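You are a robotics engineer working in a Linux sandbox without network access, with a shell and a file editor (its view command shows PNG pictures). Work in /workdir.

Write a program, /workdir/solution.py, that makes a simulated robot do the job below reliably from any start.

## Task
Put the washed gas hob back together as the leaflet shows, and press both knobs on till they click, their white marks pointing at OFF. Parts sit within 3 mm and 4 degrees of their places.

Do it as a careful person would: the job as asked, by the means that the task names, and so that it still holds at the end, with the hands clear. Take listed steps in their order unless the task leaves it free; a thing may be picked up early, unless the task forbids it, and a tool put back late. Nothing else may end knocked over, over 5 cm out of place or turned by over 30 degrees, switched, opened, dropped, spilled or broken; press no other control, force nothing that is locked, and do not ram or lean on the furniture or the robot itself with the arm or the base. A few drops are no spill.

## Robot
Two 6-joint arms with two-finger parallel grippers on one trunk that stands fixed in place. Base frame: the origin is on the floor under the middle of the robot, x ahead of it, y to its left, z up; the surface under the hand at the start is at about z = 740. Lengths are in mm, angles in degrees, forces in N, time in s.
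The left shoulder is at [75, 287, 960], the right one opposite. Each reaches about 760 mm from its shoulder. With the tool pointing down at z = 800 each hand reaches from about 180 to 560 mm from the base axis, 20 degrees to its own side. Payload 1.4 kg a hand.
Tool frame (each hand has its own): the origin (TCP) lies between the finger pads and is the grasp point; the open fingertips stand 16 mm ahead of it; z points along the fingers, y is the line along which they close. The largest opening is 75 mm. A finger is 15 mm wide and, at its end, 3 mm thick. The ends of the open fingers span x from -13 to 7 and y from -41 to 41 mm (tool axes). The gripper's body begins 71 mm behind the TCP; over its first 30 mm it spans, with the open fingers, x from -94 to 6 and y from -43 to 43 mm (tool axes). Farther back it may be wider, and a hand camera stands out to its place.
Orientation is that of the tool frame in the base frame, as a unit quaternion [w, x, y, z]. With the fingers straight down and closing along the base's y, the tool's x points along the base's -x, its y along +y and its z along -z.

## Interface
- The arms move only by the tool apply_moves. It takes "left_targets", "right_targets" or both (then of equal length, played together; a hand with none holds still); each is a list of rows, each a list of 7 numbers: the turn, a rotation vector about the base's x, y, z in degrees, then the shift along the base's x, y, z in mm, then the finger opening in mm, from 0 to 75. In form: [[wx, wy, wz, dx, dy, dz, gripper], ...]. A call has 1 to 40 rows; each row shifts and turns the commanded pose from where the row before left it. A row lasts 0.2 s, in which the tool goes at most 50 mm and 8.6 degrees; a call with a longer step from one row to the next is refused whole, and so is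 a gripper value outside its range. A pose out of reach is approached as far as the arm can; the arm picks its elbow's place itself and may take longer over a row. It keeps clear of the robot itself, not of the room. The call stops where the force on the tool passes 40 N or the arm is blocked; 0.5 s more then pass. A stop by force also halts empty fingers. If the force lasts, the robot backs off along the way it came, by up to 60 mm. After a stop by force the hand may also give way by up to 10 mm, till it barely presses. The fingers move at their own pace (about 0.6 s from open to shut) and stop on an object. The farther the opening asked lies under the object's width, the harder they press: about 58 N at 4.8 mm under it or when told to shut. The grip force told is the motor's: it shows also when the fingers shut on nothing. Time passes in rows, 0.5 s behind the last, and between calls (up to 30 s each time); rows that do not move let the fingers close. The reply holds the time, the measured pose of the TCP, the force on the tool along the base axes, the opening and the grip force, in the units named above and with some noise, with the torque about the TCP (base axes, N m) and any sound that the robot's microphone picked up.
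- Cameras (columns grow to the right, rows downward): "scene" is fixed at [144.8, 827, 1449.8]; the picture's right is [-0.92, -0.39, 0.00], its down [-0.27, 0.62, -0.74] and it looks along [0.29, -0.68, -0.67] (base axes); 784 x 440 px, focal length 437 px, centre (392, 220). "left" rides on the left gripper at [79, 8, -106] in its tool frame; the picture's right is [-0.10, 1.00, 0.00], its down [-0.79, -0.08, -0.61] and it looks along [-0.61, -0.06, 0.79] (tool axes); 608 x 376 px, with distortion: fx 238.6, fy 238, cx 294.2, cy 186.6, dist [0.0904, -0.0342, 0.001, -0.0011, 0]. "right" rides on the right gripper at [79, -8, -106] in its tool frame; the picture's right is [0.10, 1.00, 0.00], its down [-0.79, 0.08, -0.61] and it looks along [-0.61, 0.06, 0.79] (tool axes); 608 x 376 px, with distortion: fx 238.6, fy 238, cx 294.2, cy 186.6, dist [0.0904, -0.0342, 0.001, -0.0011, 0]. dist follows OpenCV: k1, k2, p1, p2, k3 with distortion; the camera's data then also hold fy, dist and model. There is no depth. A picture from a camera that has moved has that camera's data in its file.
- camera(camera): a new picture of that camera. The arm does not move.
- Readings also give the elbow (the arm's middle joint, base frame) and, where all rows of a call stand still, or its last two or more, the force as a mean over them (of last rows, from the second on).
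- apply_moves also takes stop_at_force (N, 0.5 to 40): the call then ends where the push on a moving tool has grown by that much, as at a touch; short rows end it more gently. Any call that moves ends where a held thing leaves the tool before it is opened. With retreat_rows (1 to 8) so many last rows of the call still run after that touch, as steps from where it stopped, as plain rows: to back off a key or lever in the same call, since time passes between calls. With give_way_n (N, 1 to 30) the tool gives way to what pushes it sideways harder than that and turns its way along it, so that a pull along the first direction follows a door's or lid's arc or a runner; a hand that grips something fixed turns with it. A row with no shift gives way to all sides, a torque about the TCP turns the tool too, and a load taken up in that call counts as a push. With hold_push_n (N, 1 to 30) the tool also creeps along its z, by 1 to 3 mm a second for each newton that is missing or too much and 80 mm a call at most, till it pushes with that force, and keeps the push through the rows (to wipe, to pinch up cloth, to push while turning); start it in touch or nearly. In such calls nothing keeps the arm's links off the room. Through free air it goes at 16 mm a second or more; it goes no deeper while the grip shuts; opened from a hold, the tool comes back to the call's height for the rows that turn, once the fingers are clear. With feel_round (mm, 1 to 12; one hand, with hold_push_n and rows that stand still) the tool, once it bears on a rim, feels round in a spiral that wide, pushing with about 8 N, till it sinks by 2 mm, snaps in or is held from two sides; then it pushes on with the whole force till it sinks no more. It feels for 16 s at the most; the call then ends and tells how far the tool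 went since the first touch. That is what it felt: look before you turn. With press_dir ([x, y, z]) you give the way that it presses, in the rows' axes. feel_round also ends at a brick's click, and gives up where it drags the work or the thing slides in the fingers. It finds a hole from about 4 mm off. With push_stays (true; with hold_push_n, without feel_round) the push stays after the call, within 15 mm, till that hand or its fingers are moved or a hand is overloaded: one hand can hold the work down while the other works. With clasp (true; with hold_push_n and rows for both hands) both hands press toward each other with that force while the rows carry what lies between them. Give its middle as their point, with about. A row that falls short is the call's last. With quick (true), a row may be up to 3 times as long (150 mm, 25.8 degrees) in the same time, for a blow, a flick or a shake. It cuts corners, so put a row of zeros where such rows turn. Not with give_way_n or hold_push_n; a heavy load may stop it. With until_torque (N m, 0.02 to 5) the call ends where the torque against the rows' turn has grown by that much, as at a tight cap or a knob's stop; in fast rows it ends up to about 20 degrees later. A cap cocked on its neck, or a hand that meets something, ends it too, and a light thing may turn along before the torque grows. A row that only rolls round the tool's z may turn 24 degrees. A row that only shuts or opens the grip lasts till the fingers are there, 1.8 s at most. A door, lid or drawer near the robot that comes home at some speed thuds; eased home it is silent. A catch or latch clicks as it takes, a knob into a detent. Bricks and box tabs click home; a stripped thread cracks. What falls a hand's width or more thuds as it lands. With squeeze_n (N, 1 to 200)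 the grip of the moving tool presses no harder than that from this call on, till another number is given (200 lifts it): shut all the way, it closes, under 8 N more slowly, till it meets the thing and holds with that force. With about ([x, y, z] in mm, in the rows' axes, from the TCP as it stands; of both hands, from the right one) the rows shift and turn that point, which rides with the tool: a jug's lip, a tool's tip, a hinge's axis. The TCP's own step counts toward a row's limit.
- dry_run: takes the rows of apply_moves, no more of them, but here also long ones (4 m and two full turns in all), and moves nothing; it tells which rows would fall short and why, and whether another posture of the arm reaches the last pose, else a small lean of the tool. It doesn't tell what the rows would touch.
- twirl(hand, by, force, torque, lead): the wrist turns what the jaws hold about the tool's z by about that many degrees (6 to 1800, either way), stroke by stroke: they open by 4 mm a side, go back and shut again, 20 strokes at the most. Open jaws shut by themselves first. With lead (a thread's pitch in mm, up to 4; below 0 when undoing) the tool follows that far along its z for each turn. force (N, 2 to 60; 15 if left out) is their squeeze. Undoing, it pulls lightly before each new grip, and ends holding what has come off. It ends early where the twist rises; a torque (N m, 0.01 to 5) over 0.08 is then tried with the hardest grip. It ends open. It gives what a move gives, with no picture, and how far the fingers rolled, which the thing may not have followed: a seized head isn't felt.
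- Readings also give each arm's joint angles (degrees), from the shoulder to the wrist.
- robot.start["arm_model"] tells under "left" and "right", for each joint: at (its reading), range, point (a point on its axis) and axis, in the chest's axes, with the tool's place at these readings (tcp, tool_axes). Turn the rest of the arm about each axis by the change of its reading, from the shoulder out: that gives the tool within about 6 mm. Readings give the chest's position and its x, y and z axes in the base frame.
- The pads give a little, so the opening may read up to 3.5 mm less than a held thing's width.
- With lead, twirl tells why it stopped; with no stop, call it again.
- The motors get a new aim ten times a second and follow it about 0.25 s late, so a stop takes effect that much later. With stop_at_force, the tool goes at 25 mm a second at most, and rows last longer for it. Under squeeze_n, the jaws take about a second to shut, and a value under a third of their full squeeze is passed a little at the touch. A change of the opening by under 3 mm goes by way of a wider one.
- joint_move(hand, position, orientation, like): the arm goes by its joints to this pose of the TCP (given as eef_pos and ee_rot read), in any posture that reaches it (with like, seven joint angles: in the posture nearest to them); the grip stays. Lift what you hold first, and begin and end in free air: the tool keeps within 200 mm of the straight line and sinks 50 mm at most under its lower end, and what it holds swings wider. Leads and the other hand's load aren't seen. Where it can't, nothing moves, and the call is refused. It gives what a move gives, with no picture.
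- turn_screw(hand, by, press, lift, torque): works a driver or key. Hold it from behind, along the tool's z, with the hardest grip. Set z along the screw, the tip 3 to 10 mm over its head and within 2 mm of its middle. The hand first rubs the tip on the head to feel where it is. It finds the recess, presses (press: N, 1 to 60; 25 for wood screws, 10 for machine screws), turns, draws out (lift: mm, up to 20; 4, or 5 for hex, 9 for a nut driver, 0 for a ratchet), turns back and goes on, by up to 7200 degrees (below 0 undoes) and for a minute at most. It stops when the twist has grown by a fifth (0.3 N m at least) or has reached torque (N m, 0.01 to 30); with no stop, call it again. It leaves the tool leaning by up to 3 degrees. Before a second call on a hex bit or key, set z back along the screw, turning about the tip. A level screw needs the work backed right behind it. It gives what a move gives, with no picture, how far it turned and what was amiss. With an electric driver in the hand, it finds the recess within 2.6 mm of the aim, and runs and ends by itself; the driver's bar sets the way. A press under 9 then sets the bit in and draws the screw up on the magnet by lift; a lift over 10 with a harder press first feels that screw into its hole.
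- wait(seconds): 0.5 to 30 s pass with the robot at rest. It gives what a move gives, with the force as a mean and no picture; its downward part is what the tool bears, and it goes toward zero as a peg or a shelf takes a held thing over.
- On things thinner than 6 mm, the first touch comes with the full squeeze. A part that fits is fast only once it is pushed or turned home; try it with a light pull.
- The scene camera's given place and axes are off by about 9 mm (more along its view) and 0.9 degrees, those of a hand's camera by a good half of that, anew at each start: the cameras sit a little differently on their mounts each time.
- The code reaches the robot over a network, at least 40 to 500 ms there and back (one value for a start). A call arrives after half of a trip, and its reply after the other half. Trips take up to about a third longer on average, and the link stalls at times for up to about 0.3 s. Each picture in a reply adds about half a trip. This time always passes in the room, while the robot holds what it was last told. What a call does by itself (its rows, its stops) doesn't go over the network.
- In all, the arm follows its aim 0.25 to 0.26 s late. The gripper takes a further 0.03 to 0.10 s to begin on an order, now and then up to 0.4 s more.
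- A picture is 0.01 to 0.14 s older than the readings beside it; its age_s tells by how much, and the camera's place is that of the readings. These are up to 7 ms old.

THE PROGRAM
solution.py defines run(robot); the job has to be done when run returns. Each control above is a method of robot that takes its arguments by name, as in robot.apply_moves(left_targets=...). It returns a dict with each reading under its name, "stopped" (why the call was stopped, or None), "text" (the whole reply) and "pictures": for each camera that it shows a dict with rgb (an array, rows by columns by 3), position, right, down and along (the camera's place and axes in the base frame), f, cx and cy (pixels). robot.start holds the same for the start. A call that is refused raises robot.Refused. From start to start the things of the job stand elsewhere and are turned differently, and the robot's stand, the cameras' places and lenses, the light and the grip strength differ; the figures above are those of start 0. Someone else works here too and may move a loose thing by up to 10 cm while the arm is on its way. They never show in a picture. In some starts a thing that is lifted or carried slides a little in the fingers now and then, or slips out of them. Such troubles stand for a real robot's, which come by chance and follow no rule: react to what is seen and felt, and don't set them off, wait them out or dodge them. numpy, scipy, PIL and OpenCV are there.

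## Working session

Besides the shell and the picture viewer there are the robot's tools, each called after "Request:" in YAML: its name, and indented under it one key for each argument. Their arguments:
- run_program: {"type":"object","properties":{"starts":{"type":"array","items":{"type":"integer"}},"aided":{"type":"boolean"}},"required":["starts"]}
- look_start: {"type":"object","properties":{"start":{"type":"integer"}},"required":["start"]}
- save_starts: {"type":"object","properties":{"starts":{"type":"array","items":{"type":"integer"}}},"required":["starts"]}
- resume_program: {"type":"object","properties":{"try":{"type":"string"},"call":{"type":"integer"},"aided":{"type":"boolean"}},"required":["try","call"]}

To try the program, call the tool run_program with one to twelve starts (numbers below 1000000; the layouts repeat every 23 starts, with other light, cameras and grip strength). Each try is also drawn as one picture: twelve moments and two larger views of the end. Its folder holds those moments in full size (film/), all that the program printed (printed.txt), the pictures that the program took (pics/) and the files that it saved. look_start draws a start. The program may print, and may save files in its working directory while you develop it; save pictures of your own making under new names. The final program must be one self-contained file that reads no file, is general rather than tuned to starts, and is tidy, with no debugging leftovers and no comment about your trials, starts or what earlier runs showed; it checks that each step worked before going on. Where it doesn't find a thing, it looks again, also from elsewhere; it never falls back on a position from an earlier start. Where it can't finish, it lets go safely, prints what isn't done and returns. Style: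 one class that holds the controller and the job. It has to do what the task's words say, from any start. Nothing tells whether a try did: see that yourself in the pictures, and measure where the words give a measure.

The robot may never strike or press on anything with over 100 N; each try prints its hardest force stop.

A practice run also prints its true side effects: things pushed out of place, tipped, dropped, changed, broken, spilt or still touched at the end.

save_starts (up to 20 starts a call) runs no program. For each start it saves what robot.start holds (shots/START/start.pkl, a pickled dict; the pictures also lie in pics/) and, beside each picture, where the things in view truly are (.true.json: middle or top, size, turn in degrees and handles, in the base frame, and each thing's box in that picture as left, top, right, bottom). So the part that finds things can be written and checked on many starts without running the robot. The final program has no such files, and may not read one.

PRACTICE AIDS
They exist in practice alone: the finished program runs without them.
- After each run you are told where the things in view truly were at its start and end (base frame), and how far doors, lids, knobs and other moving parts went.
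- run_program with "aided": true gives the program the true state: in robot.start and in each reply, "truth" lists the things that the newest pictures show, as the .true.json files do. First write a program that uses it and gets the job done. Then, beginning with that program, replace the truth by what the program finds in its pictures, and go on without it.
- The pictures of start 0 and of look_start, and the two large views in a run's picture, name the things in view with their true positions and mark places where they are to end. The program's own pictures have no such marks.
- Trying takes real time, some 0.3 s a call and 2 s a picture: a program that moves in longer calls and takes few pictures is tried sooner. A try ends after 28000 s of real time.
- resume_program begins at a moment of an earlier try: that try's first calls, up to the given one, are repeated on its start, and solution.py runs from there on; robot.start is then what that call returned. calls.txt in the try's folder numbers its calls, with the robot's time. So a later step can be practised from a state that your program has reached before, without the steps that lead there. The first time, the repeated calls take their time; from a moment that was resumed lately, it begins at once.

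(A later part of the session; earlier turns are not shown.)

```bash
cd /workdir/dev; sed -n 330,715p job.py
```

```text
                view = self.look_at(arm, apply(self.front, (x * -arm.side, y, z)), distance, swing * arm.side, tilt)
                if i < 3 and arm is self.arms[0]:
                    self.anchor(arm)
                elif i >= 3 and view:
                    views.append(view)
        self.collect(views, KINDS)

    def sight_hob(self, arm):
        for x, y in ((560, 50), (660, 30), (460, 50), (560, -60), (560, 150), (660, -60), (460, -60)):
            point = np.array([x, y * arm.side, TABLE + PLATE_HEIGHT])
            if self.hob is None:
                self.look_at(arm, point - [40, 0, 0], 380, 15 * arm.side, 20)
            else:
                self.look_at(arm, point + (self.hob[:3, 3] - [560, 0, point[2]]), 330, 15 * arm.side, 20)
            if arm.sightings:
                return
        raise RuntimeError("the hob is not to be seen")

    def anchor(self, arm):
        """Shifts and turns the hob's assumed pose, so that this arm's shoulder comes to stand where it is meant to."""
        base = arm.calibration[BASE]
        change = pose(arm.shoulder) @ inv(pose(arm.shoulder + [*base[:2], 0], yaw=np.degrees(base[5])))
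        self.hob, self.front = change @ self.hob, change @ self.front
        base[:] = offset(pose(arm.shoulder), change @ nudged(pose(arm.shoulder), base))

    def examine(self, view, kind, place, others, prior=LYING_FLAT, reaches=(5, 3, 2, 2), start=None, known=False):
        """Fits a part near this pose in the camera; the result's quality is 0 where it can't be that part."""
        found = fit(view, kind.model, place, prior, others, reaches, start)
        if not kind.period:
            found.place = found.place @ pose(yaw=-yaw_of(inv(place) @ found.place))
        whole = len(visible_edges(view, kind.model, found.place, ()).points)
        found.quality = 0.0
        if known and found.count >= 10 or found.count >= 20 and colour_fits(view, kind, found.place, others):
            found.quality = found.share * min(found.seen / whole / .7, 1)
        return found

    def sight(self, view, slope, kind, place, span, others):
        """Looks for a part within span of this pose in the camera, turned in any way."""
        turns = {0: [0], 90: range(-40, 50, 10), 360: range(0, 360, 45)}[kind.period]
        score, place = max((scan(view, slope, kind.model, place @ pose(yaw=turn), span) for turn in turns),
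                           key=lambda result: result[0])
        if score < .25:
            return SimpleNamespace(place=place, quality=0.0)
        if kind.period == 360:
            place = max((scan(view, slope, kind.model, place @ pose(yaw=turn), 6) for turn in range(0, 360, 12)),
                        key=lambda result: result[0])[1]
        return self.examine(view, kind, place, others)

    def sightings(self, view, kind, level):
        """All places on a level plane where the picture seems to show a part of this kind."""
        others = self.scenery(view, hob=level == TABLE)
        slope, eye = slopes(view, others, kind.brass), view.camera[:3, 3]
        uv = np.array([(u, v) for u in range(44, view.grey.shape[1], 87) for v in range(40, view.grey.shape[0] - 80, 70)])
        for ray in np.c_[unbend(view, uv), np.ones(len(uv))] @ view.camera[:3, :3].T:
            at = eye + ray * (eye[2] - level) / max(-ray[2], .01)
            distance = np.linalg.norm(at - eye)
            if distance < 460:
                found = self.sight(view, slope, kind, inv(view.camera) @ pose(at), .16 * distance ** 2 / (eye[2] - level), others)
                place = view.camera @ found.place
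                x, y = apply(inv(self.front), place[:3, 3])[:2]
                on_hob = (np.abs([x, y]) < HOB_HALF).all()
                if found.quality > .5 and abs(x) < 580 and y < (280 if abs(x) > 200 else 125) and on_hob == (level > TABLE):
                    yield SimpleNamespace(kind=kind, place=place, seat=None, flat=True,
                                          quality=found.quality - np.linalg.norm(found.place[:3, 3]) / 3000)

    def collect(self, views, kinds, levels=(TABLE,)):
        """Adds the parts that these pictures show and that aren't known yet."""
        seen = [part for view in views for kind in kinds if self.missing(kind) for level in levels
                for part in self.sightings(view, kind, level)]
        for part in sorted(seen, key=lambda part: -part.quality):
            if self.missing(part.kind) and self.is_free(part.kind, part.place, share=.7):
                self.parts.append(part)
                self.wall = min(self.wall, part.place[1, 3] - min(part.kind.radius, 70) - 10)

    def missing(self, kind):
        return len(kind.seats) - sum(part.kind is kind for part in self.parts)

    def is_free(self, kind, place, but=None, share=1.0):
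        return all(np.linalg.norm((part.place - place)[:2, 3]) > share * (min(part.kind.radius, 75) + min(kind.radius, 75))
                   for part in self.parts if part is not but and part.seat is None)

    def search(self, kind, near=None):
        """Looks for a missing part: first round its last place, then everywhere from several sides."""
        points = [] if near is None else [(near, 0), (near, 30), (near, -30)]
        points += [(apply(self.front, (x * side, y, z)), swing * side)
                   for swing in (0, 25) for side in (1, -1) for x, y, z, *_ in SURVEY[2:]]
        for point, swing in points:
            view = self.look_at(min(self.arms, key=lambda arm: np.linalg.norm(arm.shoulder - point)), point, 300, swing)
            if view:
                self.collect([view], [kind], (TABLE, TABLE + PLATE_HEIGHT))
            if not self.missing(kind):
                return
        raise RuntimeError(f"a {kind.name} is not to be found")

    def forget(self, part):
        """Drops a part that has gone from the list, so that it is searched for."""
        self.parts = [other for other in self.parts if other is not part]
        self.lost_at = part.place[:3, 3]

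    def track(self, view, part, span=10):
        """Measures a lying part anew, unless the robot itself is in the way."""
        others, place = self.scenery(view, but=part), inv(view.camera) @ part.place
        if share_in_sight(view, part.kind.model, place, view.robot[-1:]) < .5:
            return
        found = self.examine(view, part.kind, place, others, LYING_FLAT if part.flat else LYING_ANYHOW, known=not part.flat)
        if found.quality < .6:
            again = self.sight(view, slopes(view, view.robot, part.kind.brass), part.kind, place, span, others)
            found = max(found, again, key=lambda f: f.quality)
        if found.quality < .35:
            self.forget(part)
            raise RuntimeError(f"the {part.kind.name} is not where it was")
        part.place = view.camera @ found.place

    def track_load(self, view):
        """Measures how the held part sits in the fingers; it may have slid between the pads or turned about them."""
        arm, kind = view.arm, view.arm.load.kind
        others, place = self.scenery(view, but=arm.load), view.tool @ arm.first_grip

        def moved(x):
            return nudged(pose(PAD), x) @ inv(pose(PAD)) @ arm.first_grip

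        rates = jacobian(moved, np.zeros(6))
        steady, loose = (np.linalg.inv(rates @ np.linalg.inv(give) @ rates.T)
                         for give in (spread(.6, 1.2), spread((3, .7, 4), (3, 8, 3))))
        found = self.examine(view, kind, place, others, steady, start=view.tool @ arm.grip, known=True)
        if found.quality < .85 * arm.best_quality:
            starts = [view.tool @ moved(np.array([x, 0, z, 0, np.radians(turn), 0]))
                      for x, z, turn in ((0, 0, 0), (0, 5, 0), (4, 3, 0), (-4, 3, 0), (0, 0, 10), (0, 0, -10))]
            slid = max((self.examine(view, kind, place, others, loose, (9, 6, 4, 3, 2, 2), start, known=True)
                        for start in starts), key=lambda f: f.quality)
            if slid.quality > max(found.quality + .12, .5):
                found, arm.first_grip = slid, inv(view.tool) @ slid.place
        if found.quality > .4:
            arm.grip, arm.best_quality = inv(view.tool) @ found.place, max(found.quality, .95 * arm.best_quality)

    # ------------------------------------------------------------ planning

    def grasp_costs(self, part, place, any_bearing=False):
        """The strain of each grasp of the part at this place, by arm, grip, tilt and bearing."""
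        kind = part.kind
        costs = np.full((2, len(kind.grips), len(TILTS), len(BEARINGS)), np.inf)
        for a, arm in enumerate(self.arms):
            outward = np.degrees(np.arctan2(*(place[:3, 3] - arm.shoulder)[1::-1]))
            usable = np.abs(wrap(yaw_of(place) + BEARINGS - outward)) < 110
            if kind.period == 90 and not any_bearing:
                usable &= BEARINGS % 90 == 0
            for g, grip in enumerate(kind.grips):
                tools = [grasp_pose(kind, place[:3, 3], yaw_of(place) + bearing, tilt, grip)
                         for tilt in TILTS for bearing in BEARINGS[usable]]
                costs[a, g][:, usable] = self.strain(arm, tools, place[:3, 3], kind.opening, part).reshape(len(TILTS), -1)
        return costs + ((np.array(TILTS)[:, None] - 12) / 35) ** 2

    def plan(self, part, seat):
        """Chooses the grasp and the part's next pose: its seat, or a spot from which it can be gripped better."""
        kind, count = part.kind, len(BEARINGS)
        turned = (np.arange(count)[:, None] + np.arange(count)) % count

        def carries(start, end):
            return start[..., None] + end[..., turned]      # by arm, grip, tilt, bearing and turn

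        still_to_turn = np.where(BEARINGS % (kind.period or 10) == 0, 0, np.inf)
        here, there = self.grasp_costs(part, part.place), self.grasp_costs(part, seat)
        for a, azimuth, tilt in self.tried:
            here[a] += 4 * np.exp(-(wrap(yaw_of(part.place) + BEARINGS - azimuth) / 20) ** 2
                                  - ((np.array(TILTS)[:, None] - tilt) / 15) ** 2)
        there += np.maximum(-5 - np.array(TILTS)[:, None], 0) / 7       # leaning back, the camera judges heights badly
        options = [(carries(here, there) + still_to_turn, seat)]
        if options[0][0].min() > RELAY_COST + 2:
            spots = [place for radius, place in self.spots if radius > kind.radius - 15] + [part.place]
            spots += [self.hob @ pose((0, SPINDLES[0][1], 0))] * int(kind.radius < 35)
            for spot in spots:
                if self.is_free(kind, spot, but=part, share=1.2) or spot is part.place:
                    spot = pose(spot[:3, 3])
                    between = self.grasp_costs(part, spot, any_bearing=True)
                    onward = (carries(between, there).min((0, 1, 2, 3)) + still_to_turn[turned]).min(1)
                    options.append((carries(here, between) + onward + RELAY_COST, spot))
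        costs, site = min(options, key=lambda option: option[0].min())
        if np.isinf(costs.min()):
            raise RuntimeError(f"no grasp brings the {kind.name} to its place")
        a, g, t, b, turn = np.unravel_index(costs.argmin(), costs.shape)
        self.tried.append((a, yaw_of(part.place) + BEARINGS[b], TILTS[t]))
        return SimpleNamespace(arm=self.arms[a], grip=kind.grips[g], tilt=TILTS[t], bearing=BEARINGS[b], cost=costs.min(),
                               target=site @ pose(yaw=BEARINGS[turn]), final=site is seat)

    # ------------------------------------------------------------ handling

    def pick(self, part, plan):
        arm, kind, planned = plan.arm, part.kind, part.place

        def grasp(height=0.0):
            return lifted(grasp_pose(kind, part.place[:3, 3], yaw_of(part.place) + plan.bearing, plan.tilt, plan.grip), height)

        over = kind.height - kind.tip
        arm.opening = kind.opening
        self.travel(arm, grasp(over + 28))
        self.track(self.look(arm), part, span=25)
        if np.linalg.norm(offset(planned, part.place)[:3]) > 20 or abs(wrap(yaw_of(part.place) - yaw_of(planned))) > 12:
            raise RuntimeError(f"the {kind.name} lies elsewhere than planned")
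        self.drive(arm, [self.reachable(arm, grasp(over + 10))], pace=8)
        self.drive(arm, [self.reachable(arm, grasp())], pace=8)
        for step in range(5):
            self.track(self.look(arm), part)
            miss = (self.tool(arm) - grasp())[:3, 3]
            if abs(miss[2]) > 1.3 + .3 * step or np.hypot(*miss[:2]) > 4:
                self.drive(arm, [self.reachable(arm, grasp(12)), self.reachable(arm, grasp())], pace=8)
            elif np.hypot(*miss[:2]) > 2 + .3 * step:
                self.trim(arm, pose(PAD), -miss[:2])
            else:
                break
        self.set_fingers(arm, 0)
        if not -4.5 < arm.width - kind.width < 3 or arm.width < 1.5:
            raise RuntimeError(f"the fingers closed to {arm.width} mm on the {kind.name}")
        arm.load, arm.grip = part, inv(self.tool(arm)) @ part.place
        arm.grip[1, 3] = (inv(grasp()) @ part.place)[1, 3]
        arm.first_grip, arm.best_quality = arm.grip, .9
        if part.flat:
            self.spots.append((kind.radius, part.place))
        self.rise(arm, 25)
        self.track_load(self.look(arm))

    def holding(self, arm, target, height):
        """The joint angles that put the held part so high over its target."""
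        return self.reachable(arm, lifted(target, height) @ inv(arm.grip))

    def height_over(self, arm, target):
        return (self.tool(arm) @ arm.grip - target)[2, 3]

    def line_up(self, arm, mouth):
        """Poises the held part a little over this pose, so that the shoulder alone will lower it there."""
        kind = arm.load.kind
        for step in range(8):
            self.track_load(self.look(arm))
            held, sinking = self.tool(arm) @ arm.grip, rates_of(arm, arm.grip)[:3, 1]
            height = self.height_over(arm, mouth)
            miss = (held - mouth)[:2, 3] - sinking[:2] * height / sinking[2]
            turn = wrap(yaw_of(mouth) - yaw_of(held)) if kind.period else None
            error = np.hypot(*miss) + abs(np.radians(turn or 0)) * kind.radius
            if error > 4 or not 3 < height < 13 or lean_of(held) > 3.5:
                poised = self.holding(arm, mouth, 0) + SHOULDER * 8 / sinking[2]
                self.drive(arm, [self.holding(arm, mouth, 20)] * int(height < 16) + [poised], pace=8)
            elif error > .7 + .1 * step:
                self.trim(arm, arm.grip, -miss, turn)
            else:
                break

    def lower(self, arm, target, mouth=None):
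        """Lowers the held part, by the shoulder alone till it is in its seat's mouth, and then straight down until it rests."""
        height, entered = self.height_over(arm, target), arm.q
        if mouth is not None:
            height, entered = mouth - 3, arm.q + SHOULDER * (mouth - 3 - height) / rates_of(arm, arm.grip)[2, 1]
        for _ in range(4):
            way = self.holding(arm, target, max(height - 12, -6)) - self.holding(arm, target, height)
            self.drive(arm, [entered, entered + way], pace=4, free=False)
            before, height, entered = height, self.height_over(arm, target), arm.q
            if height < 1 or before - height < 2:
                break

    def press_home(self, arm):
        """Presses the held knob straight down, harder and harder, until it clicks."""
        rest, give = arm.q + arm.bias, yielding(arm.q, arm.grip[:3, 3])
        for force in range(7, 26, 3):
            if not self.clicked:
                self.send(arm, [rest + give * (force - less) for less in (2, 1, 0, 0, 0)])
        return self.clicked

    def lay_down(self, arm, spot):
        """Lays the held part on a flat spot."""
        self.travel(arm, lifted(spot, 25) @ inv(arm.grip))
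        self.track_load(self.look(arm))
        self.drive(arm, [self.holding(arm, spot, 8)], pace=8)
        self.lower(arm, spot)
        self.track_load(self.look(arm))
        arm.load.flat = True
        self.release(arm)

    def insert(self, arm, seat):
        """Puts the held part into its seat. Where it lands on the rim, the next try makes up for the miss."""
        kind, self.clicked = arm.load.kind, False
        mouth = lifted(seat, kind.engage)
        self.travel(arm, lifted(mouth, 25) @ inv(arm.grip))
        for _ in range(5):
            self.line_up(arm, mouth)
            self.lower(arm, seat, kind.engage)
            self.track_load(self.look(arm))
            miss = (self.tool(arm) @ arm.grip - seat)[:3, 3]
            if (miss[2] < 3 or self.clicked) and (kind.model is not KNOB or self.press_home(arm)):
                arm.load.flat = False
                return self.release(arm)
            mouth[:2, 3] -= miss[:2] * min(.6, 1 / np.hypot(*miss[:2]))
            self.drive(arm, [self.holding(arm, mouth, 20)], pace=8)
        raise RuntimeError(f"the {kind.name} does not go down into its place")

    def release(self, arm):
        part = arm.load
        self.relax(arm)
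        part.place, arm.load = self.tool(arm) @ arm.grip, None
        self.set_fingers(arm, min(part.kind.width + 14, 75))
        self.rise(arm, part.kind.height - part.kind.tip + 25)

    def measure_in_seat(self, view, part, seat):
        """Measures a part at its seat. Gives the quality of the find, and whether it puts the part amiss."""
        kind, others, place = part.kind, self.scenery(view, but=part), inv(view.camera) @ seat
        snug = self.examine(view, kind, place, others, spread(.7, 1), (3, 2, 2), known=True)
        starts = [inv(view.camera) @ part.place] + [place @ pose(yaw=turn) for turn in (-10, 10) * (kind.period == 360)]
        loose = max((self.examine(view, kind, place, others, LYING_ANYHOW, (8, 5, 3, 2, 2), start, known=True)
                     for start in starts), key=lambda f: f.quality)
        found = loose if loose.quality > max(snug.quality + .12, .45) else snug
        part.place, miss = view.camera @ found.place, offset(place, found.place)
        return found.quality, np.linalg.norm(miss[:3]) > 2.6 or np.degrees(np.linalg.norm(miss[3:])) > 3.3

    def is_seated(self, arm, part, seat):
        """Whether the part that went down into its seat still looks right; in doubt, a second view decides."""
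        quality, amiss = self.measure_in_seat(self.look(arm), part, seat)
        if amiss or quality < .45:
            view = self.look_at(arm, seat[:3, 3], 220)
            amiss = self.measure_in_seat(view, part, seat)[1] if view else amiss
        return not amiss

    def recover(self, arm):
        """After a mishap: lays down what the hand still holds, and takes the open hand up."""
        part = arm.load
        if part is not None and arm.width > max(part.kind.width - 5, 1.5):
            spots = [place for radius, place in self.spots if radius >= part.kind.radius]
            try:
                self.rise(arm, 30)
                self.lay_down(arm, part.place if part.flat else spots[-1])
            finally:
                if arm.load is not None:
                    self.release(arm)
        elif not arm.parked:
            if part is not None:
                part.place, arm.load = self.tool(arm) @ arm.grip, None
                self.forget(part)
            self.set_fingers(arm, max(arm.opening, min(arm.width + 14, 75)))
            self.rise(arm, 40)

    # ------------------------------------------------------------ the job

    def advance(self, kind, index):
        """Carries a part one leg toward its seat, and tells whether it is then seated."""
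        seat = self.hob @ kind.seats[index]
        if self.missing(kind):
            self.search(kind, self.lost_at)
        part = max((part for part in self.parts if part.kind is kind and part.seat is None),
                   key=lambda part: (not part.flat, apply(inv(self.hob), part.place[:3, 3])[0] * kind.seats[index][0, 3]))
        plan = self.plan(part, seat)
        self.pick(part, plan)
        if plan.final:
            self.insert(plan.arm, plan.target)
            part.seat = index if self.is_seated(plan.arm, part, plan.target) else None
        else:
            self.lay_down(plan.arm, plan.target)
            self.tried = []
            self.track(self.look(plan.arm), part)
        return part.seat is not None

    def install(self, kind, index):
        self.tried, troubled = [], False
        for _ in range(10):
            try:
                for arm in self.arms * troubled:
                    self.recover(arm)
                troubled = False
                if self.advance(kind, index):
                    return True
            except (RuntimeError, self.robot.Refused) as trouble:
                print(f"Trying again: {trouble}")
                troubled = True
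        return False

    def run(self):
        steps = [(kind, index) for kind in KINDS for index in range(len(kind.seats))]
        try:
            self.survey()
            while steps and self.install(*steps[0]):
                steps.pop(0)
            for arm in self.arms:
                self.recover(arm)
                self.park(arm)
        except (RuntimeError, self.robot.Refused) as trouble:
            print(f"Giving up: {trouble}")
        print("Not in place: " + ", ".join(kind.name for kind, _ in steps) if steps else "The hob is put together.")


def run(robot):
    HobAssembly(robot).run()
```

```bash
cd /workdir/dev; cat debug.py build.py ed.py off.py plans.py lg usedev.sh; cat /tmp/v.py /tmp/full.py
```

```text
"""Development wrapper: logs, overlays, checkpoints."""
import sys,pickle,time,traceback,os,json
sys.path.insert(0,'/workdir/dev')
import job
from job import *
from util import draw
np.set_printoptions(precision=1,suppress=True,linewidth=200)
class Spy:
    def __init__(s,robot): s.r=robot; s.n=0; s.start=robot.start; s.Refused=robot.Refused; s.truth=None; s.t=0; s.last=None; s.log=None
    def __getattr__(s,k):
        f=getattr(s.r,k)
        def g(**a):
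            r=f(**a); s.n+=1; s.truth=r.get('truth') or s.truth; s.t=r.get('t',s.t)
            if k=='camera': s.pic=r['pictures'][a['camera']]
            else:
                s.last=r
                ex=[l for l in r['text'].split('\n') if not l.startswith(('t:','left_','right_','chest','stops so far','left joints','right joints'))]
                if ex and s.log: s.log('  REPLY',ex)
            return r
        return g
def d6(a,b):
    d=offset(a,b); return '[%.1f %.1f %.1f | %.1f %.1f %.1f]'%(*d[:3],*np.degrees(d[3:]))
class Dbg(HobAssembly):
    KEEP=True
    def new_arm(s,*a): return None if s.resumed else super().new_arm(*a)
    def __init__(s,robot,resume=None):
        s.resumed=resume; s.target=None; s.stop=None; s.f=open('log.txt','w'); s.t0=time.time(); s.nv=0; s.rec=[]; os.makedirs('v',exist_ok=True); s.quiet=False
        robot=Spy(robot); robot.log=s.log; super().__init__(robot)
        if resume: s.restore('/workdir/runs/%s/v/state%d.pkl'%resume,resume[1])
    def log(s,*a): print('%d %.0f'%(s.robot.n,s.robot.t),*a,file=s.f,flush=True)
    def look(s,arm):
        x0=arm.calibration.copy(); v=super().look(arm); s.nv+=1; v.n=s.nv; s.view=v
        h=getattr(v,'hob',None)
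        inn=d6(true_tool(arm,v.q,x0),true_tool(arm,v.q,arm.calibration))
        s.log('look',v.n,arm.name,'hob',h and '%.2f %d'%(h.share,h.count),'innov',inn)
        if s.KEEP:
            cv2.imwrite('v/%03d.png'%v.n,np.asarray(s.robot.pic['rgb'])[...,::-1])
            pickle.dump(dict(lens={k:w for k,w in s.robot.pic.items() if k!='rgb'},camera=v.camera,tool=v.tool,width=arm.width,hob=s.hob,arm=arm.name,q=v.q,play=arm.play,truth=s.robot.truth,
                parts=[(KINDS.index(p.kind) if False else [k.name for k in KINDS].index(p.kind.name),v.camera@v.tool@arm.grip if p is arm.load else p.place,p is arm.load,p.seat) for p in s.parts]),open('v/%03d.pkl'%v.n,'wb'))
        return v
    def drive(s,arm,w,pace=24,free=True):
        a=s.tool(arm); q0=arm.q; b0=arm.bias; super().drive(arm,w,pace,free); s.rec.append(dict(n=s.robot.n,side=arm.side,q0=q0,w=w,bias=b0,aim=inverse(0,arm.command),q=arm.q,pace=pace,free=free,load=arm.load and arm.load.kind.name,at=arm.load and arm.grip[:3,3])); g=true_tool(arm,w[-1],arm.calibration)
        if pace<18: s.log('  drive' if free else '  press',(g-a)[:3,3],'err',(s.tool(arm)-g)[:3,3],'bias',np.degrees(arm.bias),*(() if free else ('F',np.array(s.robot.last[arm.name+'_ft_force']))))
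    def trim(s,arm,frame,shift,turn=None):
        s.log('  trim',shift,turn and round(turn,1)); super().trim(arm,frame,shift,turn)
    def cross(s,arm,goal):
        super().cross(arm,goal); s.log('  cross',arm.name,goal[:3,3],'err',(s.tool(arm)-goal)[:3,3])
    def set_fingers(s,arm,o):
        a=s.tool(arm); super().set_fingers(arm,o); s.log('  fingers',o,arm.width,'moved',(s.tool(arm)-a)[:3,3])
    def examine(s,view,kind,place,others,*a,**k):
        f=super().examine(view,kind,place,others,*a,**k)
        s.ex=getattr(s,'ex',[])[-8:]+[f]
        if not s.quiet: s.log('  examine',kind.name,'q %.2f share %.2f n %d'%(f.quality,f.share,f.count),d6(place,f.place))
        return f
    def collect(s,*a,**k):
        s.quiet=True; t=time.time(); n=len(s.parts); super().collect(*a,**k); s.quiet=False
        for p in s.parts[n:]: s.log('  found',p.kind.name,p.place[:3,3],'yaw %.0f q %.2f'%(yaw_of(p.place),p.quality))
        s.log('collect %.1fs'%(time.time()-t),'missing',[k.name for k in KINDS if s.missing(k)])
    def plan(s,part,seat):
        t=time.time(); p=super().plan(part,seat)
        s.log('PLAN',part.kind.name,p.arm.name,'grip',p.grip,'tilt',p.tilt,'az %.0f -> %.0f'%(wrap(yaw_of(part.place)+p.bearing),wrap(yaw_of(p.target)+p.bearing)),'cost %.1f'%p.cost,'final' if p.final else 'RELAY',p.target[:3,3],'%.1fs'%(time.time()-t)); return p
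    def track_load(s,view):
        arm=view.arm; g=arm.grip; g0=arm.first_grip; s.quiet=True; s.ex=[]; super().track_load(view); s.quiet=False
        s.log('  load q','%.2f'%s.ex[0].quality,'%.2f'%max([0]+[f.quality for f in s.ex[1:]]),'SLID' if g0 is not arm.first_grip else '',d6(g0,arm.grip),'' if s.target is None else 'off '+d6(s.target,s.tool(arm)@arm.grip))
    def insert(s,arm,target):
        s.target=target; s.log('PUT',arm.load.kind.name,True); super().insert(arm,target); s.target=None
    def lay_down(s,arm,target):
        s.target=target; s.log('PUT',arm.load.kind.name,False); super().lay_down(arm,target); s.target=None
    def press_home(s,arm):
        r=super().press_home(arm); s.log('PRESSED',r,s.robot.last.get(arm.name+'_mean force')); return r
    def recover(s,arm):
        s.log('RECOVER',arm.name,arm.load and arm.load.kind.name,arm.width); super().recover(arm)
    def search(s,kind,near=None):
        s.log('SEARCH',kind.name,near); super().search(kind,near)
    def advance(s,kind,index):
        try: return super().advance(kind,index)
        except RuntimeError as e: s.log('TROUBLE',e); raise
    def pick(s,part,plan):
        s.target=None; super().pick(part,plan)
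    def is_seated(s,arm,part,target):
        r=super().is_seated(arm,part,target); s.log('SEATED',part.kind.name,r,d6(target,part.place)); return r
    def install(s,kind,index):
        s.save(); s.log('INSTALL',kind.name,index,'real %.0f cpu %.0f'%(time.time()-s.t0,time.process_time())); pickle.dump(s.rec,open('rec.pkl','wb'))
        if s.stop is not None and kind.name==s.stop: raise KeyboardInterrupt
        return super().install(kind,index)
    def save(s):
        names=[k.name for k in KINDS]
        st=dict(arms=[{k:v for k,v in vars(a).items()} for a in s.arms],parts=[{**vars(p),'kind':names.index(p.kind.name)} for p in s.parts],hob=s.hob,front=s.front,spots=s.spots,wall=s.wall)
        if all(a.load is None for a in s.arms): pickle.dump(st,open('v/state%d.pkl'%s.robot.n,'wb'))
    def restore(s,path,n):
        st=pickle.load(open(path,'rb')); s.robot.n=n
        s.arms=[SimpleNamespace(**{'finger_sightings':9,**a}) for a in st['arms']]; s.parts=[SimpleNamespace(**{'flat':p['seat'] is None,**p,'kind':KINDS[p['kind']]}) for p in st['parts']]
        s.hob,s.front,s.spots,s.wall=st['hob'],st['front'],st['spots'],st.get('wall',-460)
def run(robot,stop=None):
    d=Dbg(robot); d.stop=stop
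    try: d.run()
    except KeyboardInterrupt: pass
    except Exception: d.log(traceback.format_exc()); print(traceback.format_exc()[-600:])
    d.log('END real %.0fs cpu %.0f'%(time.time()-d.t0,time.process_time())); pickle.dump(d.rec,open('rec.pkl','wb'))
    for a in d.arms: d.log(a.name,np.degrees(a.calibration[:18]).round(2).tolist(),a.calibration[18:21],np.degrees(a.calibration[21:24]),a.calibration[24:27],a.calibration[36])
"""Concatenates the sources into the self-contained solution.py."""
import re
HEAD='''"""Puts a gas hob back together with two soft arms.

The hand cameras fit edge models of the hob and its parts to each picture. The hob also serves as the
calibration target that tells where each hand truly is. Every part is picked, lined up over its seat by
sight, lowered and checked, in the order of the leaflet; the knobs are pressed on till they click.
"""
'''
parts=[re.sub(r'^from (geo|arm|models) import \*\n','',open(f'/workdir/dev/{n}.py').read(),flags=re.M).strip('\n') for n in ('geo','models','arm','job')]
open('/workdir/solution.py','w').write(HEAD+'\n\n\n'.join(parts)+'\n')
class Ed:
    def __init__(s,f): s.f='/workdir/dev/'+f; s.s=open(s.f).read()
    def sub(s,a,b):
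        assert s.s.count(a)==1,(s.s.count(a),a); s.s=s.s.replace(a,b); return s
    def between(s,a,b,new):
        assert s.s.count(a)==1,(s.s.count(a),a); i=s.s.index(a); j=s.s.index(b,i); s.s=s.s[:i]+new+s.s[j:]; return s
    def save(s): open(s.f,'w').write(s.s)
"""Offline access to the views that debug.py saved."""
import sys,glob,pickle; sys.path.insert(0,'/workdir/dev')
from job import *
from util import draw,fitsize,bundle
from mont import mont
np.set_printoptions(precision=2,suppress=True,linewidth=200)
def view(run,n):
    f=f'/workdir/runs/{run}/v/%03d'%n; d=pickle.load(open(f+'.pkl','rb')); rgb=cv2.imread(f+'.png')[...,::-1]
    v=develop({**d['lens'],'rgb':rgb}); v.raw=rgb; v.d=d; v.camera=d['camera']; v.tool=d['tool']; v.n=n; v.run=run
    v.hand=v.robot=[(fingers(round(d['width']*2)/2),v.tool),(HAND_BODY,v.tool),(BODY,inv(v.camera))]
    v.hobthing=[(HOB,inv(v.camera)@d['hob'])] if d['hob'] is not None else []
    v.things=[(KINDS[k].model,inv(v.camera)@p) for k,p,_,_ in d['parts']]
    return v
def views(run): return [view(run,int(f[-7:-4])) for f in sorted(glob.glob(f'/workdir/runs/{run}/v/[0-9]*.pkl'))]
def state(run,i=0): return pickle.load(open(sorted(glob.glob(f'/workdir/runs/{run}/v/state*.pkl'),key=lambda f:int(f.split('state')[-1][:-4]))[i],'rb'))
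def crop(v,place,r,size=300,things=None,gamma=.7,others=()):
    uv=pixels(v,place[:2,3]/place[2,3]); s=r*240/place[2,3]+5; k=size/(2*s)
    im=(255*np.clip(v.rgb/200,0,1)**gamma).astype('u1')[...,::-1].copy()
    A=np.array([[-k,0,size/2+k*uv[0]],[0,-k,size/2+k*uv[1]]]); im=cv2.warpAffine(im,A,(size,size),flags=cv2.INTER_CUBIC)
    for i,(m,p) in enumerate(things or []):
        e=visible_edges(v,m,p,list(others)+[t for j,t in enumerate(things) if j!=i])
        if len(e.points):
            for q,sn in zip(pixels(v,flatten(p,e.points,e.tangents)[0])@A[:,:2].T+A[:,2],e.sense): cv2.circle(im,(int(q[0]*8),int(q[1]*8)),9,(0,255,0) if sn else (255,0,255),-1,shift=3)
    cv2.putText(im,str(v.n),(3,14),0,.5,(0,255,255),1); return im
"""Offline: plan all legs for the saved layouts from the truth."""
import sys,pickle,json,glob; sys.path.insert(0,'/workdir/dev')
from job import *
def layout(n):
    T={}
    for f in glob.glob(f'/workdir/shots/{n}/pics/*.true.json')+glob.glob(f'/workdir/shots/{n+23}/pics/*.true.json'):
        d=json.load(open(f)); d=d if isinstance(d,list) else d.get('things',d)
        for t in d:
            m=t['centre']; T[(t['name'],round(m[0]/15),round(m[1]/15))]=(t['name'],np.array(m),t['yaw'])
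    return list(T.values())
def setup(n):
    s=HobAssembly(SimpleNamespace(start=pickle.load(open(f'/workdir/shots/{n}/start.pkl','rb'))))
    for name,m,yaw in layout(n):
        if name=='gas hob': s.hob=pose((*m[:2],791),yaw=yaw); s.front=s.hob@pose(yaw=0 if s.hob[0,1]>0 else 180)
        for k in KINDS:
            if k.name==name: s.parts.append(SimpleNamespace(kind=k,place=pose((*m[:2],740),yaw=yaw),seat=None,flat=True))
    s.wall=min([-460]+[p.place[1,3]-min(p.kind.radius,70)-10 for p in s.parts])
    return s
if __name__=='__main__':
  for n in map(int,sys.argv[1:]):
    s=setup(n); out=[]
    for k in KINDS:
        for i,seat in enumerate(k.seats):
            s.tried=[]; seat=s.hob@seat; o=''
            for leg in range(4):
                c=[p for p in s.parts if p.kind is k and p.seat is None]
                if not c: o='?'; break
                p=max(c,key=lambda p:apply(inv(s.hob),p.place[:3,3])[0]*k.seats[i][0,3])
                try: pl=s.plan(p,seat)
                except RuntimeError: o+='NONE'; p.place=seat; p.seat=i; break
                s.spots.append((k.radius,p.place)); p.place=pl.target; s.tried=[]
                T=grasp_pose(k,p.place[:3,3],yaw_of(p.place)+pl.bearing,pl.tilt,pl.grip); el=np.degrees(joints_for(pl.arm,lifted(T,15))[2])
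                if pl.final: o+='%s%d/%.0f/e%.0f'%(pl.arm.name[0],pl.tilt,pl.cost,el); p.seat=i; break
                o+='R'
            out.append(o)
    print(n,s.hob[:2,3],*out)
#!/bin/bash
# lg RUN from to [exclude-regex]
awk -v a=$2 -v b=$3 '$1>=a && $1<=b' /workdir/runs/$1*/log.txt | grep -v "joints allow" | grep -Ev "${4:-^xxxx}" | sed -E 's/^([0-9]+) [0-9]+ +/\1 /; s/ +/ /g; s/\[ /[/g; s/ \]/]/g; s/-0\.0 /0 /g; s/0\.0 /0 /g' | cut -c1-${W:-130}
cat > /workdir/solution.py <<'F'
import sys; sys.path.insert(0,'/workdir/dev'); import debug
def run(robot): debug.run(robot,stop=None)
F
import sys; sys.path.insert(0,'/workdir/dev')
from off import *
run=sys.argv[1]; ims=[]
for n in map(int,sys.argv[3:]):
    v=view(run,n); k=int(sys.argv[2]); i=[j for j,p in enumerate(v.d['parts']) if p[0]==k]; i=min(i,key=lambda j:np.linalg.norm(v.things[j][1][:3,3]-v.tool[:3,3]))
    m,p=v.things[i]; r=KINDS[k].radius*1.5
    ims.append(np.vstack([crop(v,p@pose((0,0,KINDS[k].height/2)),r,260),crop(v,p@pose((0,0,KINDS[k].height/2)),r,260,[(m,p)],others=v.hand)]))
cv2.imwrite('/tmp/p.png',np.hstack(ims))
import sys; sys.path.insert(0,'/workdir/dev')
from off import *
run=sys.argv[1]; ims=[]
for n in map(int,sys.argv[2:]):
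    v=view(run,n); im=draw(v,v.hobthing+v.things,others=v.hand,k=2,crop=False); im=cv2.resize(im,None,fx=.65,fy=.65,interpolation=cv2.INTER_AREA); cv2.putText(im,str(n),(3,14),0,.5,(0,255,255),1); ims.append(im)
if len(ims)%2: ims.append(0*ims[0])
cv2.imwrite('/tmp/p.png',np.vstack([np.hstack(ims[i:i+2]) for i in range(0,len(ims),2)]))
```

```bash
cd /workdir; grep -E "SLID" runs/02[3-6]*/log.txt | cut -c1-170; grep -cE "TROUBLE" runs/02[3-6]*/log.txt; grep -E "TROUBLE|heard" runs/026*/log.txt | cut -c1-200
```

```text
runs/023_start8/log.txt:46 130   load q 0.26 0.87 SLID [1.5 0.5 3.0 | -3.9 -1.5 -0.0] 
runs/023_start8/log.txt:68 174   load q 0.29 0.70 SLID [3.8 0.0 1.8 | -2.1 0.3 0.0] 
runs/023_start8/log.txt:157 340   load q 0.49 0.70 SLID [-0.6 -0.1 -1.0 | -0.4 1.0 0.0] off [0.3 -0.1 -0.6 | -0.8 1.1 -0.1]
runs/023_start8/log.txt:197 422   load q 0.44 0.82 SLID [-1.1 -0.2 -0.3 | -1.0 1.8 -0.0] off [-0.2 -1.7 9.0 | -0.9 1.5 -0.4]
runs/023_start8/log.txt:382 760   load q 0.64 0.76 SLID [-0.2 0.4 1.5 | -0.5 -1.6 0.6] off [-0.3 0.1 23.2 | -0.5 -0.7 0.4]
runs/024_start21/log.txt:144 342   load q 0.40 0.67 SLID [-0.1 -0.6 -1.1 | -0.6 -0.4 -0.0] off [1.1 0.5 0.2 | -0.7 -0.5 -0.0]
runs/024_start7/log.txt:40 125   load q 0.25 0.50 SLID [2.1 1.1 2.0 | 2.6 1.6 0.0] 
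runs/024_start7/log.txt:62 170   load q 0.30 0.59 SLID [1.5 -0.5 2.5 | -2.1 0.9 -0.0] 
runs/024_start7/log.txt:140 351   load q 0.46 0.81 SLID [0.8 0.0 0.3 | 0.4 -2.5 -0.0] off [-2.2 2.9 18.1 | 1.5 -2.0 0.1]
runs/024_start7/log.txt:180 438   load q 0.55 0.69 SLID [0.8 0.3 -0.8 | 0.3 -0.7 0.0] off [0.5 -0.4 32.5 | 0.1 -1.1 -0.2]
runs/024_start7/log.txt:182 441   load q 0.53 0.71 SLID [0.3 0.2 0.3 | 1.0 -1.2 -0.0] off [1.6 -2.5 16.9 | 0.2 -1.7 0.1]
runs/025_start1/log.txt:40 125   load q 0.26 0.86 SLID [2.7 0.9 3.2 | -3.7 -1.6 -0.0] 
runs/025_start1/log.txt:142 328   load q 0.51 0.74 SLID [-1.5 -1.1 -0.4 | -0.4 -0.1 -0.0] off [-0.5 -0.1 0.6 | 0.2 0.0 0.3]
runs/025_start1/log.txt:167 378   load q 0.34 0.75 SLID [-0.4 0.6 -0.5 | 1.3 -0.8 -0.0] off [1.7 -0.9 -0.7 | 1.2 -1.2 -0.3]
runs/025_start1/log.txt:180 405   load q 0.54 0.70 SLID [0.2 0.3 -1.1 | -0.8 1.8 0.0] 
runs/025_start13/log.txt:42 129   load q 0.12 0.85 SLID [3.3 1.3 3.3 | -3.1 -0.7 -0.0] 
runs/025_start13/log.txt:68 182   load q 0.06 0.66 SLID [-8.9 1.6 -1.3 | 0.8 0.4 -0.0] 
runs/025_start13/log.txt:277 580   load q 0.35 0.64 SLID [-1.9 -0.6 0.6 | -0.3 -0.4 -0.0] off [0.9 -0.5 0.5 | -0.2 -1.1 -0.1]
runs/025_start17/log.txt:62 183   load q 0.07 0.58 SLID [1.8 -2.1 2.5 | -1.6 1.9 0.0] 
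runs/025_start17/log.txt:137 343   load q 0.65 0.78 SLID [-0.3 -0.0 1.6 | -1.4 0.5 -0.0] off [1.6 -3.2 18.7 | -2.0 -0.3 0.0]
runs/025_start17/log.txt:142 352   load q 0.56 0.81 SLID [-1.0 -0.6 3.4 | -0.7 -0.8 0.0] off [-1.1 -1.5 6.0 | -2.2 0.2 0.3]
runs/025_start17/log.txt:144 355   load q 0.55 0.68 SLID [0.1 0.4 -1.1 | -0.3 1.9 -0.0] off [0.0 1.0 26.8 | -0.4 2.0 0.1]
runs/025_start17/log.txt:160 379   load q 0.57 0.80 SLID [-1.2 -0.9 2.2 | -2.3 1.5 0.0] off [-1.7 -1.8 8.0 | -2.4 1.9 0.1]
runs/025_start17/log.txt:162 382   load q 0.55 0.72 SLID [1.1 0.8 -1.5 | 1.7 -1.7 0.0] off [1.1 3.0 24.0 | 1.9 -1.6 0.1]
runs/025_start17/log.txt:179 415   load q 0.57 0.82 SLID [0.2 -0.5 -3.4 | -0.7 1.4 0.0] off [15.6 5.4 5.0 | 0.7 -2.7 0.4]
runs/025_start5/log.txt:40 124   load q 0.13 0.78 SLID [3.0 0.3 3.1 | 3.4 -0.1 0.0] 
runs/025_start5/log.txt:195 411   load q 0.23 0.57 SLID [-0.6 1.2 -0.8 | 2.6 1.4 0.0] off [0.5 -0.1 -0.1 | 1.9 1.3 0.0]
runs/026_start0/log.txt:40 135   load q 0.47 0.63 SLID [-0.3 -0.0 3.1 | 2.6 -0.4 -0.0] 
runs/026_start0/log.txt:72 205   load q 0.16 0.57 SLID [3.3 -0.1 2.9 | -3.1 -0.4 -0.0] off [2.4 -1.5 46.5 | -3.0 -0.3 -0.4]
runs/026_start0/log.txt:119 310   load q 0.55 0.71 SLID [-0.4 0.4 0.1 | -3.8 -0.6 0.0] off [0.3 -1.9 1.8 | -3.4 -0.6 -0.2]
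runs/026_start0/log.txt:161 392   load q 0.41 0.55 SLID [-0.2 -0.5 0.3 | 0.6 1.2 -0.0] off [0.7 -1.4 14.4 | 0.4 0.1 -0.1]
runs/026_start0/log.txt:163 396   load q 0.45 0.58 SLID [-0.4 0.9 -0.3 | 0.3 0.0 -0.0] off [0.9 -0.7 0.5 | 1.1 0.4 0.0]
runs/026_start13/log.txt:142 349   load q 0.39 0.66 SLID [0.1 0.6 -0.5 | 1.7 -0.5 0.0] off [1.4 -0.7 0.2 | 1.3 -0.9 -0.1]
runs/026_start13/log.txt:159 388   load q 0.39 0.79 SLID [-1.5 0.0 -0.7 | 0.4 2.2 0.0] off [0.6 -1.1 13.6 | -0.0 1.4 -0.3]
runs/026_start17/log.txt:64 187   load q 0.06 0.56 SLID [1.4 -1.8 2.1 | -1.8 1.8 0.0] 
runs/026_start17/log.txt:132 338   load q 0.47 0.67 SLID [0.4 0.3 1.3 | -1.0 0.4 0.0] off [0.8 0.6 35.7 | -1.3 -0.5 -0.2]
runs/026_start17/log.txt:141 353   load q 0.60 0.76 SLID [-1.0 -0.5 2.9 | -1.5 0.5 0.0] off [-1.1 -1.3 5.3 | -1.9 1.0 0.0]
runs/026_start17/log.txt:161 384   load q 0.54 0.68 SLID [-0.6 -0.3 1.9 | 0.9 -2.4 0.0] off [-0.9 -1.0 7.9 | -0.0 -2.2 -0.2]
runs/026_start17/log.txt:163 387   load q 0.44 0.77 SLID [0.2 0.4 -1.3 | -2.1 2.2 -0.0] off [2.1 3.8 26.7 | -2.2 1.8 -0.3]
runs/026_start17/log.txt:174 411   load q 0.50 0.82 SLID [0.7 0.1 -3.4 | 0.9 0.4 -0.0] off [2.0 -0.8 22.5 | 1.1 -0.2 0.0]
runs/026_start18/log.txt:60 177   load q 0.06 0.57 SLID [4.1 0.6 4.4 | -3.5 -1.7 -0.0] 
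runs/026_start18/log.txt:137 338   load q 0.45 0.64 SLID [0.1 0.5 -0.4 | 0.5 -0.0 0.0] off [0.2 1.9 0.2 | 0.2 -0.3 0.1]
runs/026_start18/log.txt:160 386   load q 0.52 0.86 SLID [-0.8 0.2 -0.2 | 0.7 2.1 0.0] off [1.1 -1.2 13.4 | -0.0 0.8 -0.3]
runs/023_start8/log.txt:0
runs/024_start21/log.txt:0
runs/024_start7/log.txt:6
runs/025_start1/log.txt:0
runs/025_start13/log.txt:19
runs/025_start17/log.txt:12
runs/025_start5/log.txt:2
runs/026_start0/log.txt:2
runs/026_start13/log.txt:1
runs/026_start17/log.txt:1
runs/026_start18/log.txt:0
runs/026_start0/log.txt:296 660   REPLY ['heard: snap']
runs/026_start0/log.txt:322 765 TROUBLE the fingers closed to 0.0 mm on the hob knob
runs/026_start0/log.txt:326 775 TROUBLE the hob knob lies elsewhere than planned
runs/026_start0/log.txt:350 824   REPLY ['heard: snap']
runs/026_start13/log.txt:58 175 TROUBLE the drip ring lies elsewhere than planned
runs/026_start13/log.txt:304 663   REPLY ['heard: snap']
runs/026_start13/log.txt:331 715   REPLY ['heard: snap']
runs/026_start17/log.txt:170 399 TROUBLE the small burner crown does not go down into its place
runs/026_start17/log.txt:415 907   REPLY ['heard: snap']
runs/026_start17/log.txt:438 956   REPLY ['heard: snap']
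runs/026_start18/log.txt:337 752   REPLY ['heard: snap']
runs/026_start18/log.txt:368 814   REPLY ['heard: snap']
```

```bash
cd /workdir; W=150 dev/lg 026_start17 120 182 "drive|trim|cross"; python3 /tmp/v.py 026_start17 2 46 47 49 51 52 55
```

```text
121 look 47 left hob 0.87 338 innov [0.1 0.5 1.0 | 0 0 -0.0]
121 examine large burner crown q 0.57 share 0.57 n 88 [0.3 0.6 0.8 | 0.1 0 0.0]
121 examine large burner crown q 0.57 share 0.57 n 91 [0.2 0.7 1.1 | 0.9 0.1 -0.0]
121 SEATED large burner crown True [0.3 0.6 0.8 | 0.1 0 0.0]
121 INSTALL small burner crown 0 real 278 cpu 64
121 PLAN small burner crown left grip (0, 0, 0) tilt -26 az 40 -> 66 cost 8.3 final [441.9 10.7 802.] 1.3s
123 look 48 left hob 0.91 103 innov [-0.2 0.1 -0.1 | 0 0 -0.0]
123 examine small burner crown q 0.82 share 0.82 n 80 [-0.6 -1.0 0 | 0 0 0.0]
126 look 49 left hob 0.80 37 innov [-0.1 -0.3 -0.2 | 0 0 0.0]
126 examine small burner crown q 0.78 share 0.78 n 78 [0 0.6 0.4 | 0 0 -0.0]
127 fingers 0 42.2 moved [0.2 0. -0.1]
129 look 50 left hob 0.73 56 innov [0.2 0.2 0.3 | 0 0 0.0]
129 load q 0.92 0.00 [0.2 0.1 -0.1 | 0 0.3 0.0] 
129 PUT small burner crown True
132 look 51 left hob 0.85 457 innov [-0.5 1.5 -0.2 | -0.2 -0.1 -0.1]
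132 load q 0.47 0.67 SLID [0.4 0.3 1.3 | -1.0 0.4 0.0] off [0.8 0.6 35.7 | -1.3 -0.5 -0.2]
134 look 52 left hob 0.81 399 innov [-0.4 0 -0.3 | 0 0 -0.1]
134 load q 0.68 0.68 [0.1 0 0.1 | 0.1 0 -0.0] off [2.9 -1.8 16.7 | -0.7 -0.9 0.1]
136 look 53 left hob 0.83 403 innov [0.3 -0.4 0.7 | 0.1 0 0.0]
136 load q 0.60 0.66 [-0.1 0 0 | -0.1 0 -0.0] off [0.7 -1.9 17.1 | -1.0 -0.5 0.1]
138 look 54 left hob 0.83 404 innov [-0.1 0.5 0 | 0 0 -0.0]
138 load q 0.75 0.00 [-0.3 0 0 | 0 0.1 0.0] off [1.5 -1.9 17.0 | -1.0 -0.7 0.0]
139 press [-2.5 1.5 -23.] err [1.1 -1.3 7.5] bias [0. 0.1 -0.2 0.3 0. -0.2] F [1.1 1.1 3.9]
140 press [-0.3 -0.4 -7.5] err [-0.2 -0.2 7.3] bias [0. 0.1 -0.2 0.3 0. -0.2] F [-2. 1.9 3.8]
141 look 55 left hob 0.89 376 innov [-0.3 0 -1.4 | 0 0 -0.0]
141 load q 0.60 0.76 SLID [-1.0 -0.5 2.9 | -1.5 0.5 0.0] off [-1.1 -1.3 5.3 | -1.9 1.0 0.0]
143 look 56 left hob 0.78 405 innov [-0.7 -0.6 1.4 | 0 0 0.0]
143 load q 0.77 0.00 [0 0.3 0 | 0.1 0.1 0.0] off [-0.5 3.1 21.8 | 0.9 0.6 -0.2]
145 look 57 left hob 0.87 423 innov [0.6 0.5 -0.2 | 0 0 0.0]
145 load q 0.53 0.61 [0.1 0.1 0 | 0 0 0.0] off [1.8 -0.9 13.1 | -0.5 -0.5 -0.2]
146 press [-2.2 0.5 -19.] err [0.6 -1.7 10.5] bias [-0. -0.1 0.1 0. -0. -0.2] F [1.6 0.2 4.4]
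147 look 58 left hob 0.87 379 innov [0 0.4 -1.2 | 0 0 -0.0]
147 load q 0.63 0.00 [0 0 0 | 0 0.2 0.0] off [-0.5 -1.0 5.8 | -0.9 0.5 -0.3]
149 look 59 left hob 0.77 409 innov [-0.8 -1.2 1.0 | 0.1 0 -0.1]
149 load q 0.74 0.00 [0 0.3 -0.1 | 0.1 0.1 0.0] off [0.5 2.7 21.6 | 0.7 0.4 0.2]
151 look 60 left hob 0.87 439 innov [0.8 0.6 -0.5 | 0 0 0.0]
151 load q 0.67 0.00 [0 0.1 0 | -0.1 0.1 0.0] off [3.5 -1.8 18.2 | -1.1 -0.8 0.2]
153 look 61 left hob 0.83 421 innov [0.2 0 0.4 | 0 0 0.0]
153 load q 0.63 0.00 [0 0.1 0 | 0 0 0.0] off [2.5 -0.9 19.1 | -0.9 -0.6 0.0]
154 press [-2.9 1.9 -24.6] err [1.3 -3. 10.8] bias [-0. -0.3 0.1 -0.1 -0. -0.2] F [0.7 0.6 3.4]
155 look 62 left hob 0.86 373 innov [0.6 0.4 -0.4 | 0 0 0.0]
155 load q 0.61 0.00 [0 0 0 | -0.1 0.1 -0.0] off [-0.4 -1.2 5.9 | -0.7 0.7 -0.1]
157 look 63 left hob 0.84 451 innov [0.1 -0.4 1.6 | 0 0.1 0.1]
157 load q 0.71 0.00 [-0.1 0.2 0 | 0.1 0.1 0.0] off [0.1 3.3 24.3 | 0.2 0.2 -0.1]
159 look 64 left hob 0.88 446 innov [0.6 0.6 -0.8 | -0.1 0 0.0]
159 load q 0.69 0.00 [0 0.2 0 | 0 0 -0.0] off [2.9 -0.4 16.3 | -0.9 -0.8 -0.1]
160 press [-2. 1.9 -21.8] err [-0.1 -3. 10.7] bias [-0. -0.3 -0.1 0.1 0. -0.2] F [-0.2 0.4 3.8]
161 look 65 left hob 0.88 390 innov [0.7 0.2 -0.5 | 0 0 0.0]
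161 load q 0.54 0.68 SLID [-0.6 -0.3 1.9 | 0.9 -2.4 0.0] off [-0.9 -1.0 7.9 | 0 -2.2 -0.2]
163 look 66 left hob 0.85 430 innov [-1.0 -0.7 1.4 | 0.1 0 0.0]
163 load q 0.44 0.77 SLID [0.2 0.4 -1.3 | -2.1 2.2 -0.0] off [2.1 3.8 26.7 | -2.2 1.8 -0.3]
165 look 67 left hob 0.79 413 innov [-0.9 0.5 -1.6 | 0 -0.1 -0.1]
165 load q 0.75 0.00 [0.1 -0.1 -0.1 | 0.1 0 -0.0] off [5.3 0.2 18.4 | -1.0 -0.8 -0.1]
167 look 68 left hob 0.82 425 innov [-0.2 -0.5 0.4 | 0.1 0 -0.0]
167 load q 0.66 0.00 [0.2 -0.2 -0.1 | 0.1 0 -0.0] off [4.2 -0.4 19.2 | -1.3 -0.4 -0.1]
168 press [-3.5 1.3 -24.9] err [2.9 -2.7 17.6] bias [-0.1 -0.3 -0.1 0.2 0. 0.] F [-1.9 1.9 5.7]
169 look 69 left hob 0.80 405 innov [0.3 0.6 -1.3 | -0.1 0 -0.1]
169 load q 0.60 0.61 [0.1 -0.2 -0.1 | 0.1 0.1 0.0] off [2.6 -0.9 13.3 | -1.3 0.5 0.1]
170 TROUBLE the small burner crown does not go down into its place
170 RECOVER left small burner crown 42.2
171 PUT small burner crown False
174 look 70 left hob 0.86 48 innov [0.3 -1.2 1.0 | 0 0 0.1]
174 load q 0.50 0.82 SLID [0.7 0.1 -3.4 | 0.9 0.4 -0.0] off [2.0 -0.8 22.5 | 1.1 -0.2 0.0]
176 press [0.1 0. -12.] err [-0.3 -0.8 6.3] bias [0.1 0.1 -0.1 0. -0. -0.1] F [-0.1 -0.4 6.8]
177 press [0.1 -0.2 -8.8] err [-0.6 -0.7 8.3] bias [0.1 0.1 -0.1 0. -0. -0.1] F [0.4 0.2 10.]
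178 look 71 left hob 0.38 25 innov [-0.1 0.1 0 | 0 0 -0.0]
178 load q 0.83 0.00 [-0.1 -0.3 -0.2 | -0.1 0.4 -0.0] off [1.0 -2.2 2.1 | -0.5 0.3 0.2]
180 fingers 58 58.2 moved [0.1 -0.1 -0.]
181 RECOVER right None 72.0
181 PLAN small burner crown left grip (0, 0, 0) tilt -19 az -40 -> 56 cost 9.4 final [441.9 10.7 802.] 1.4s
```

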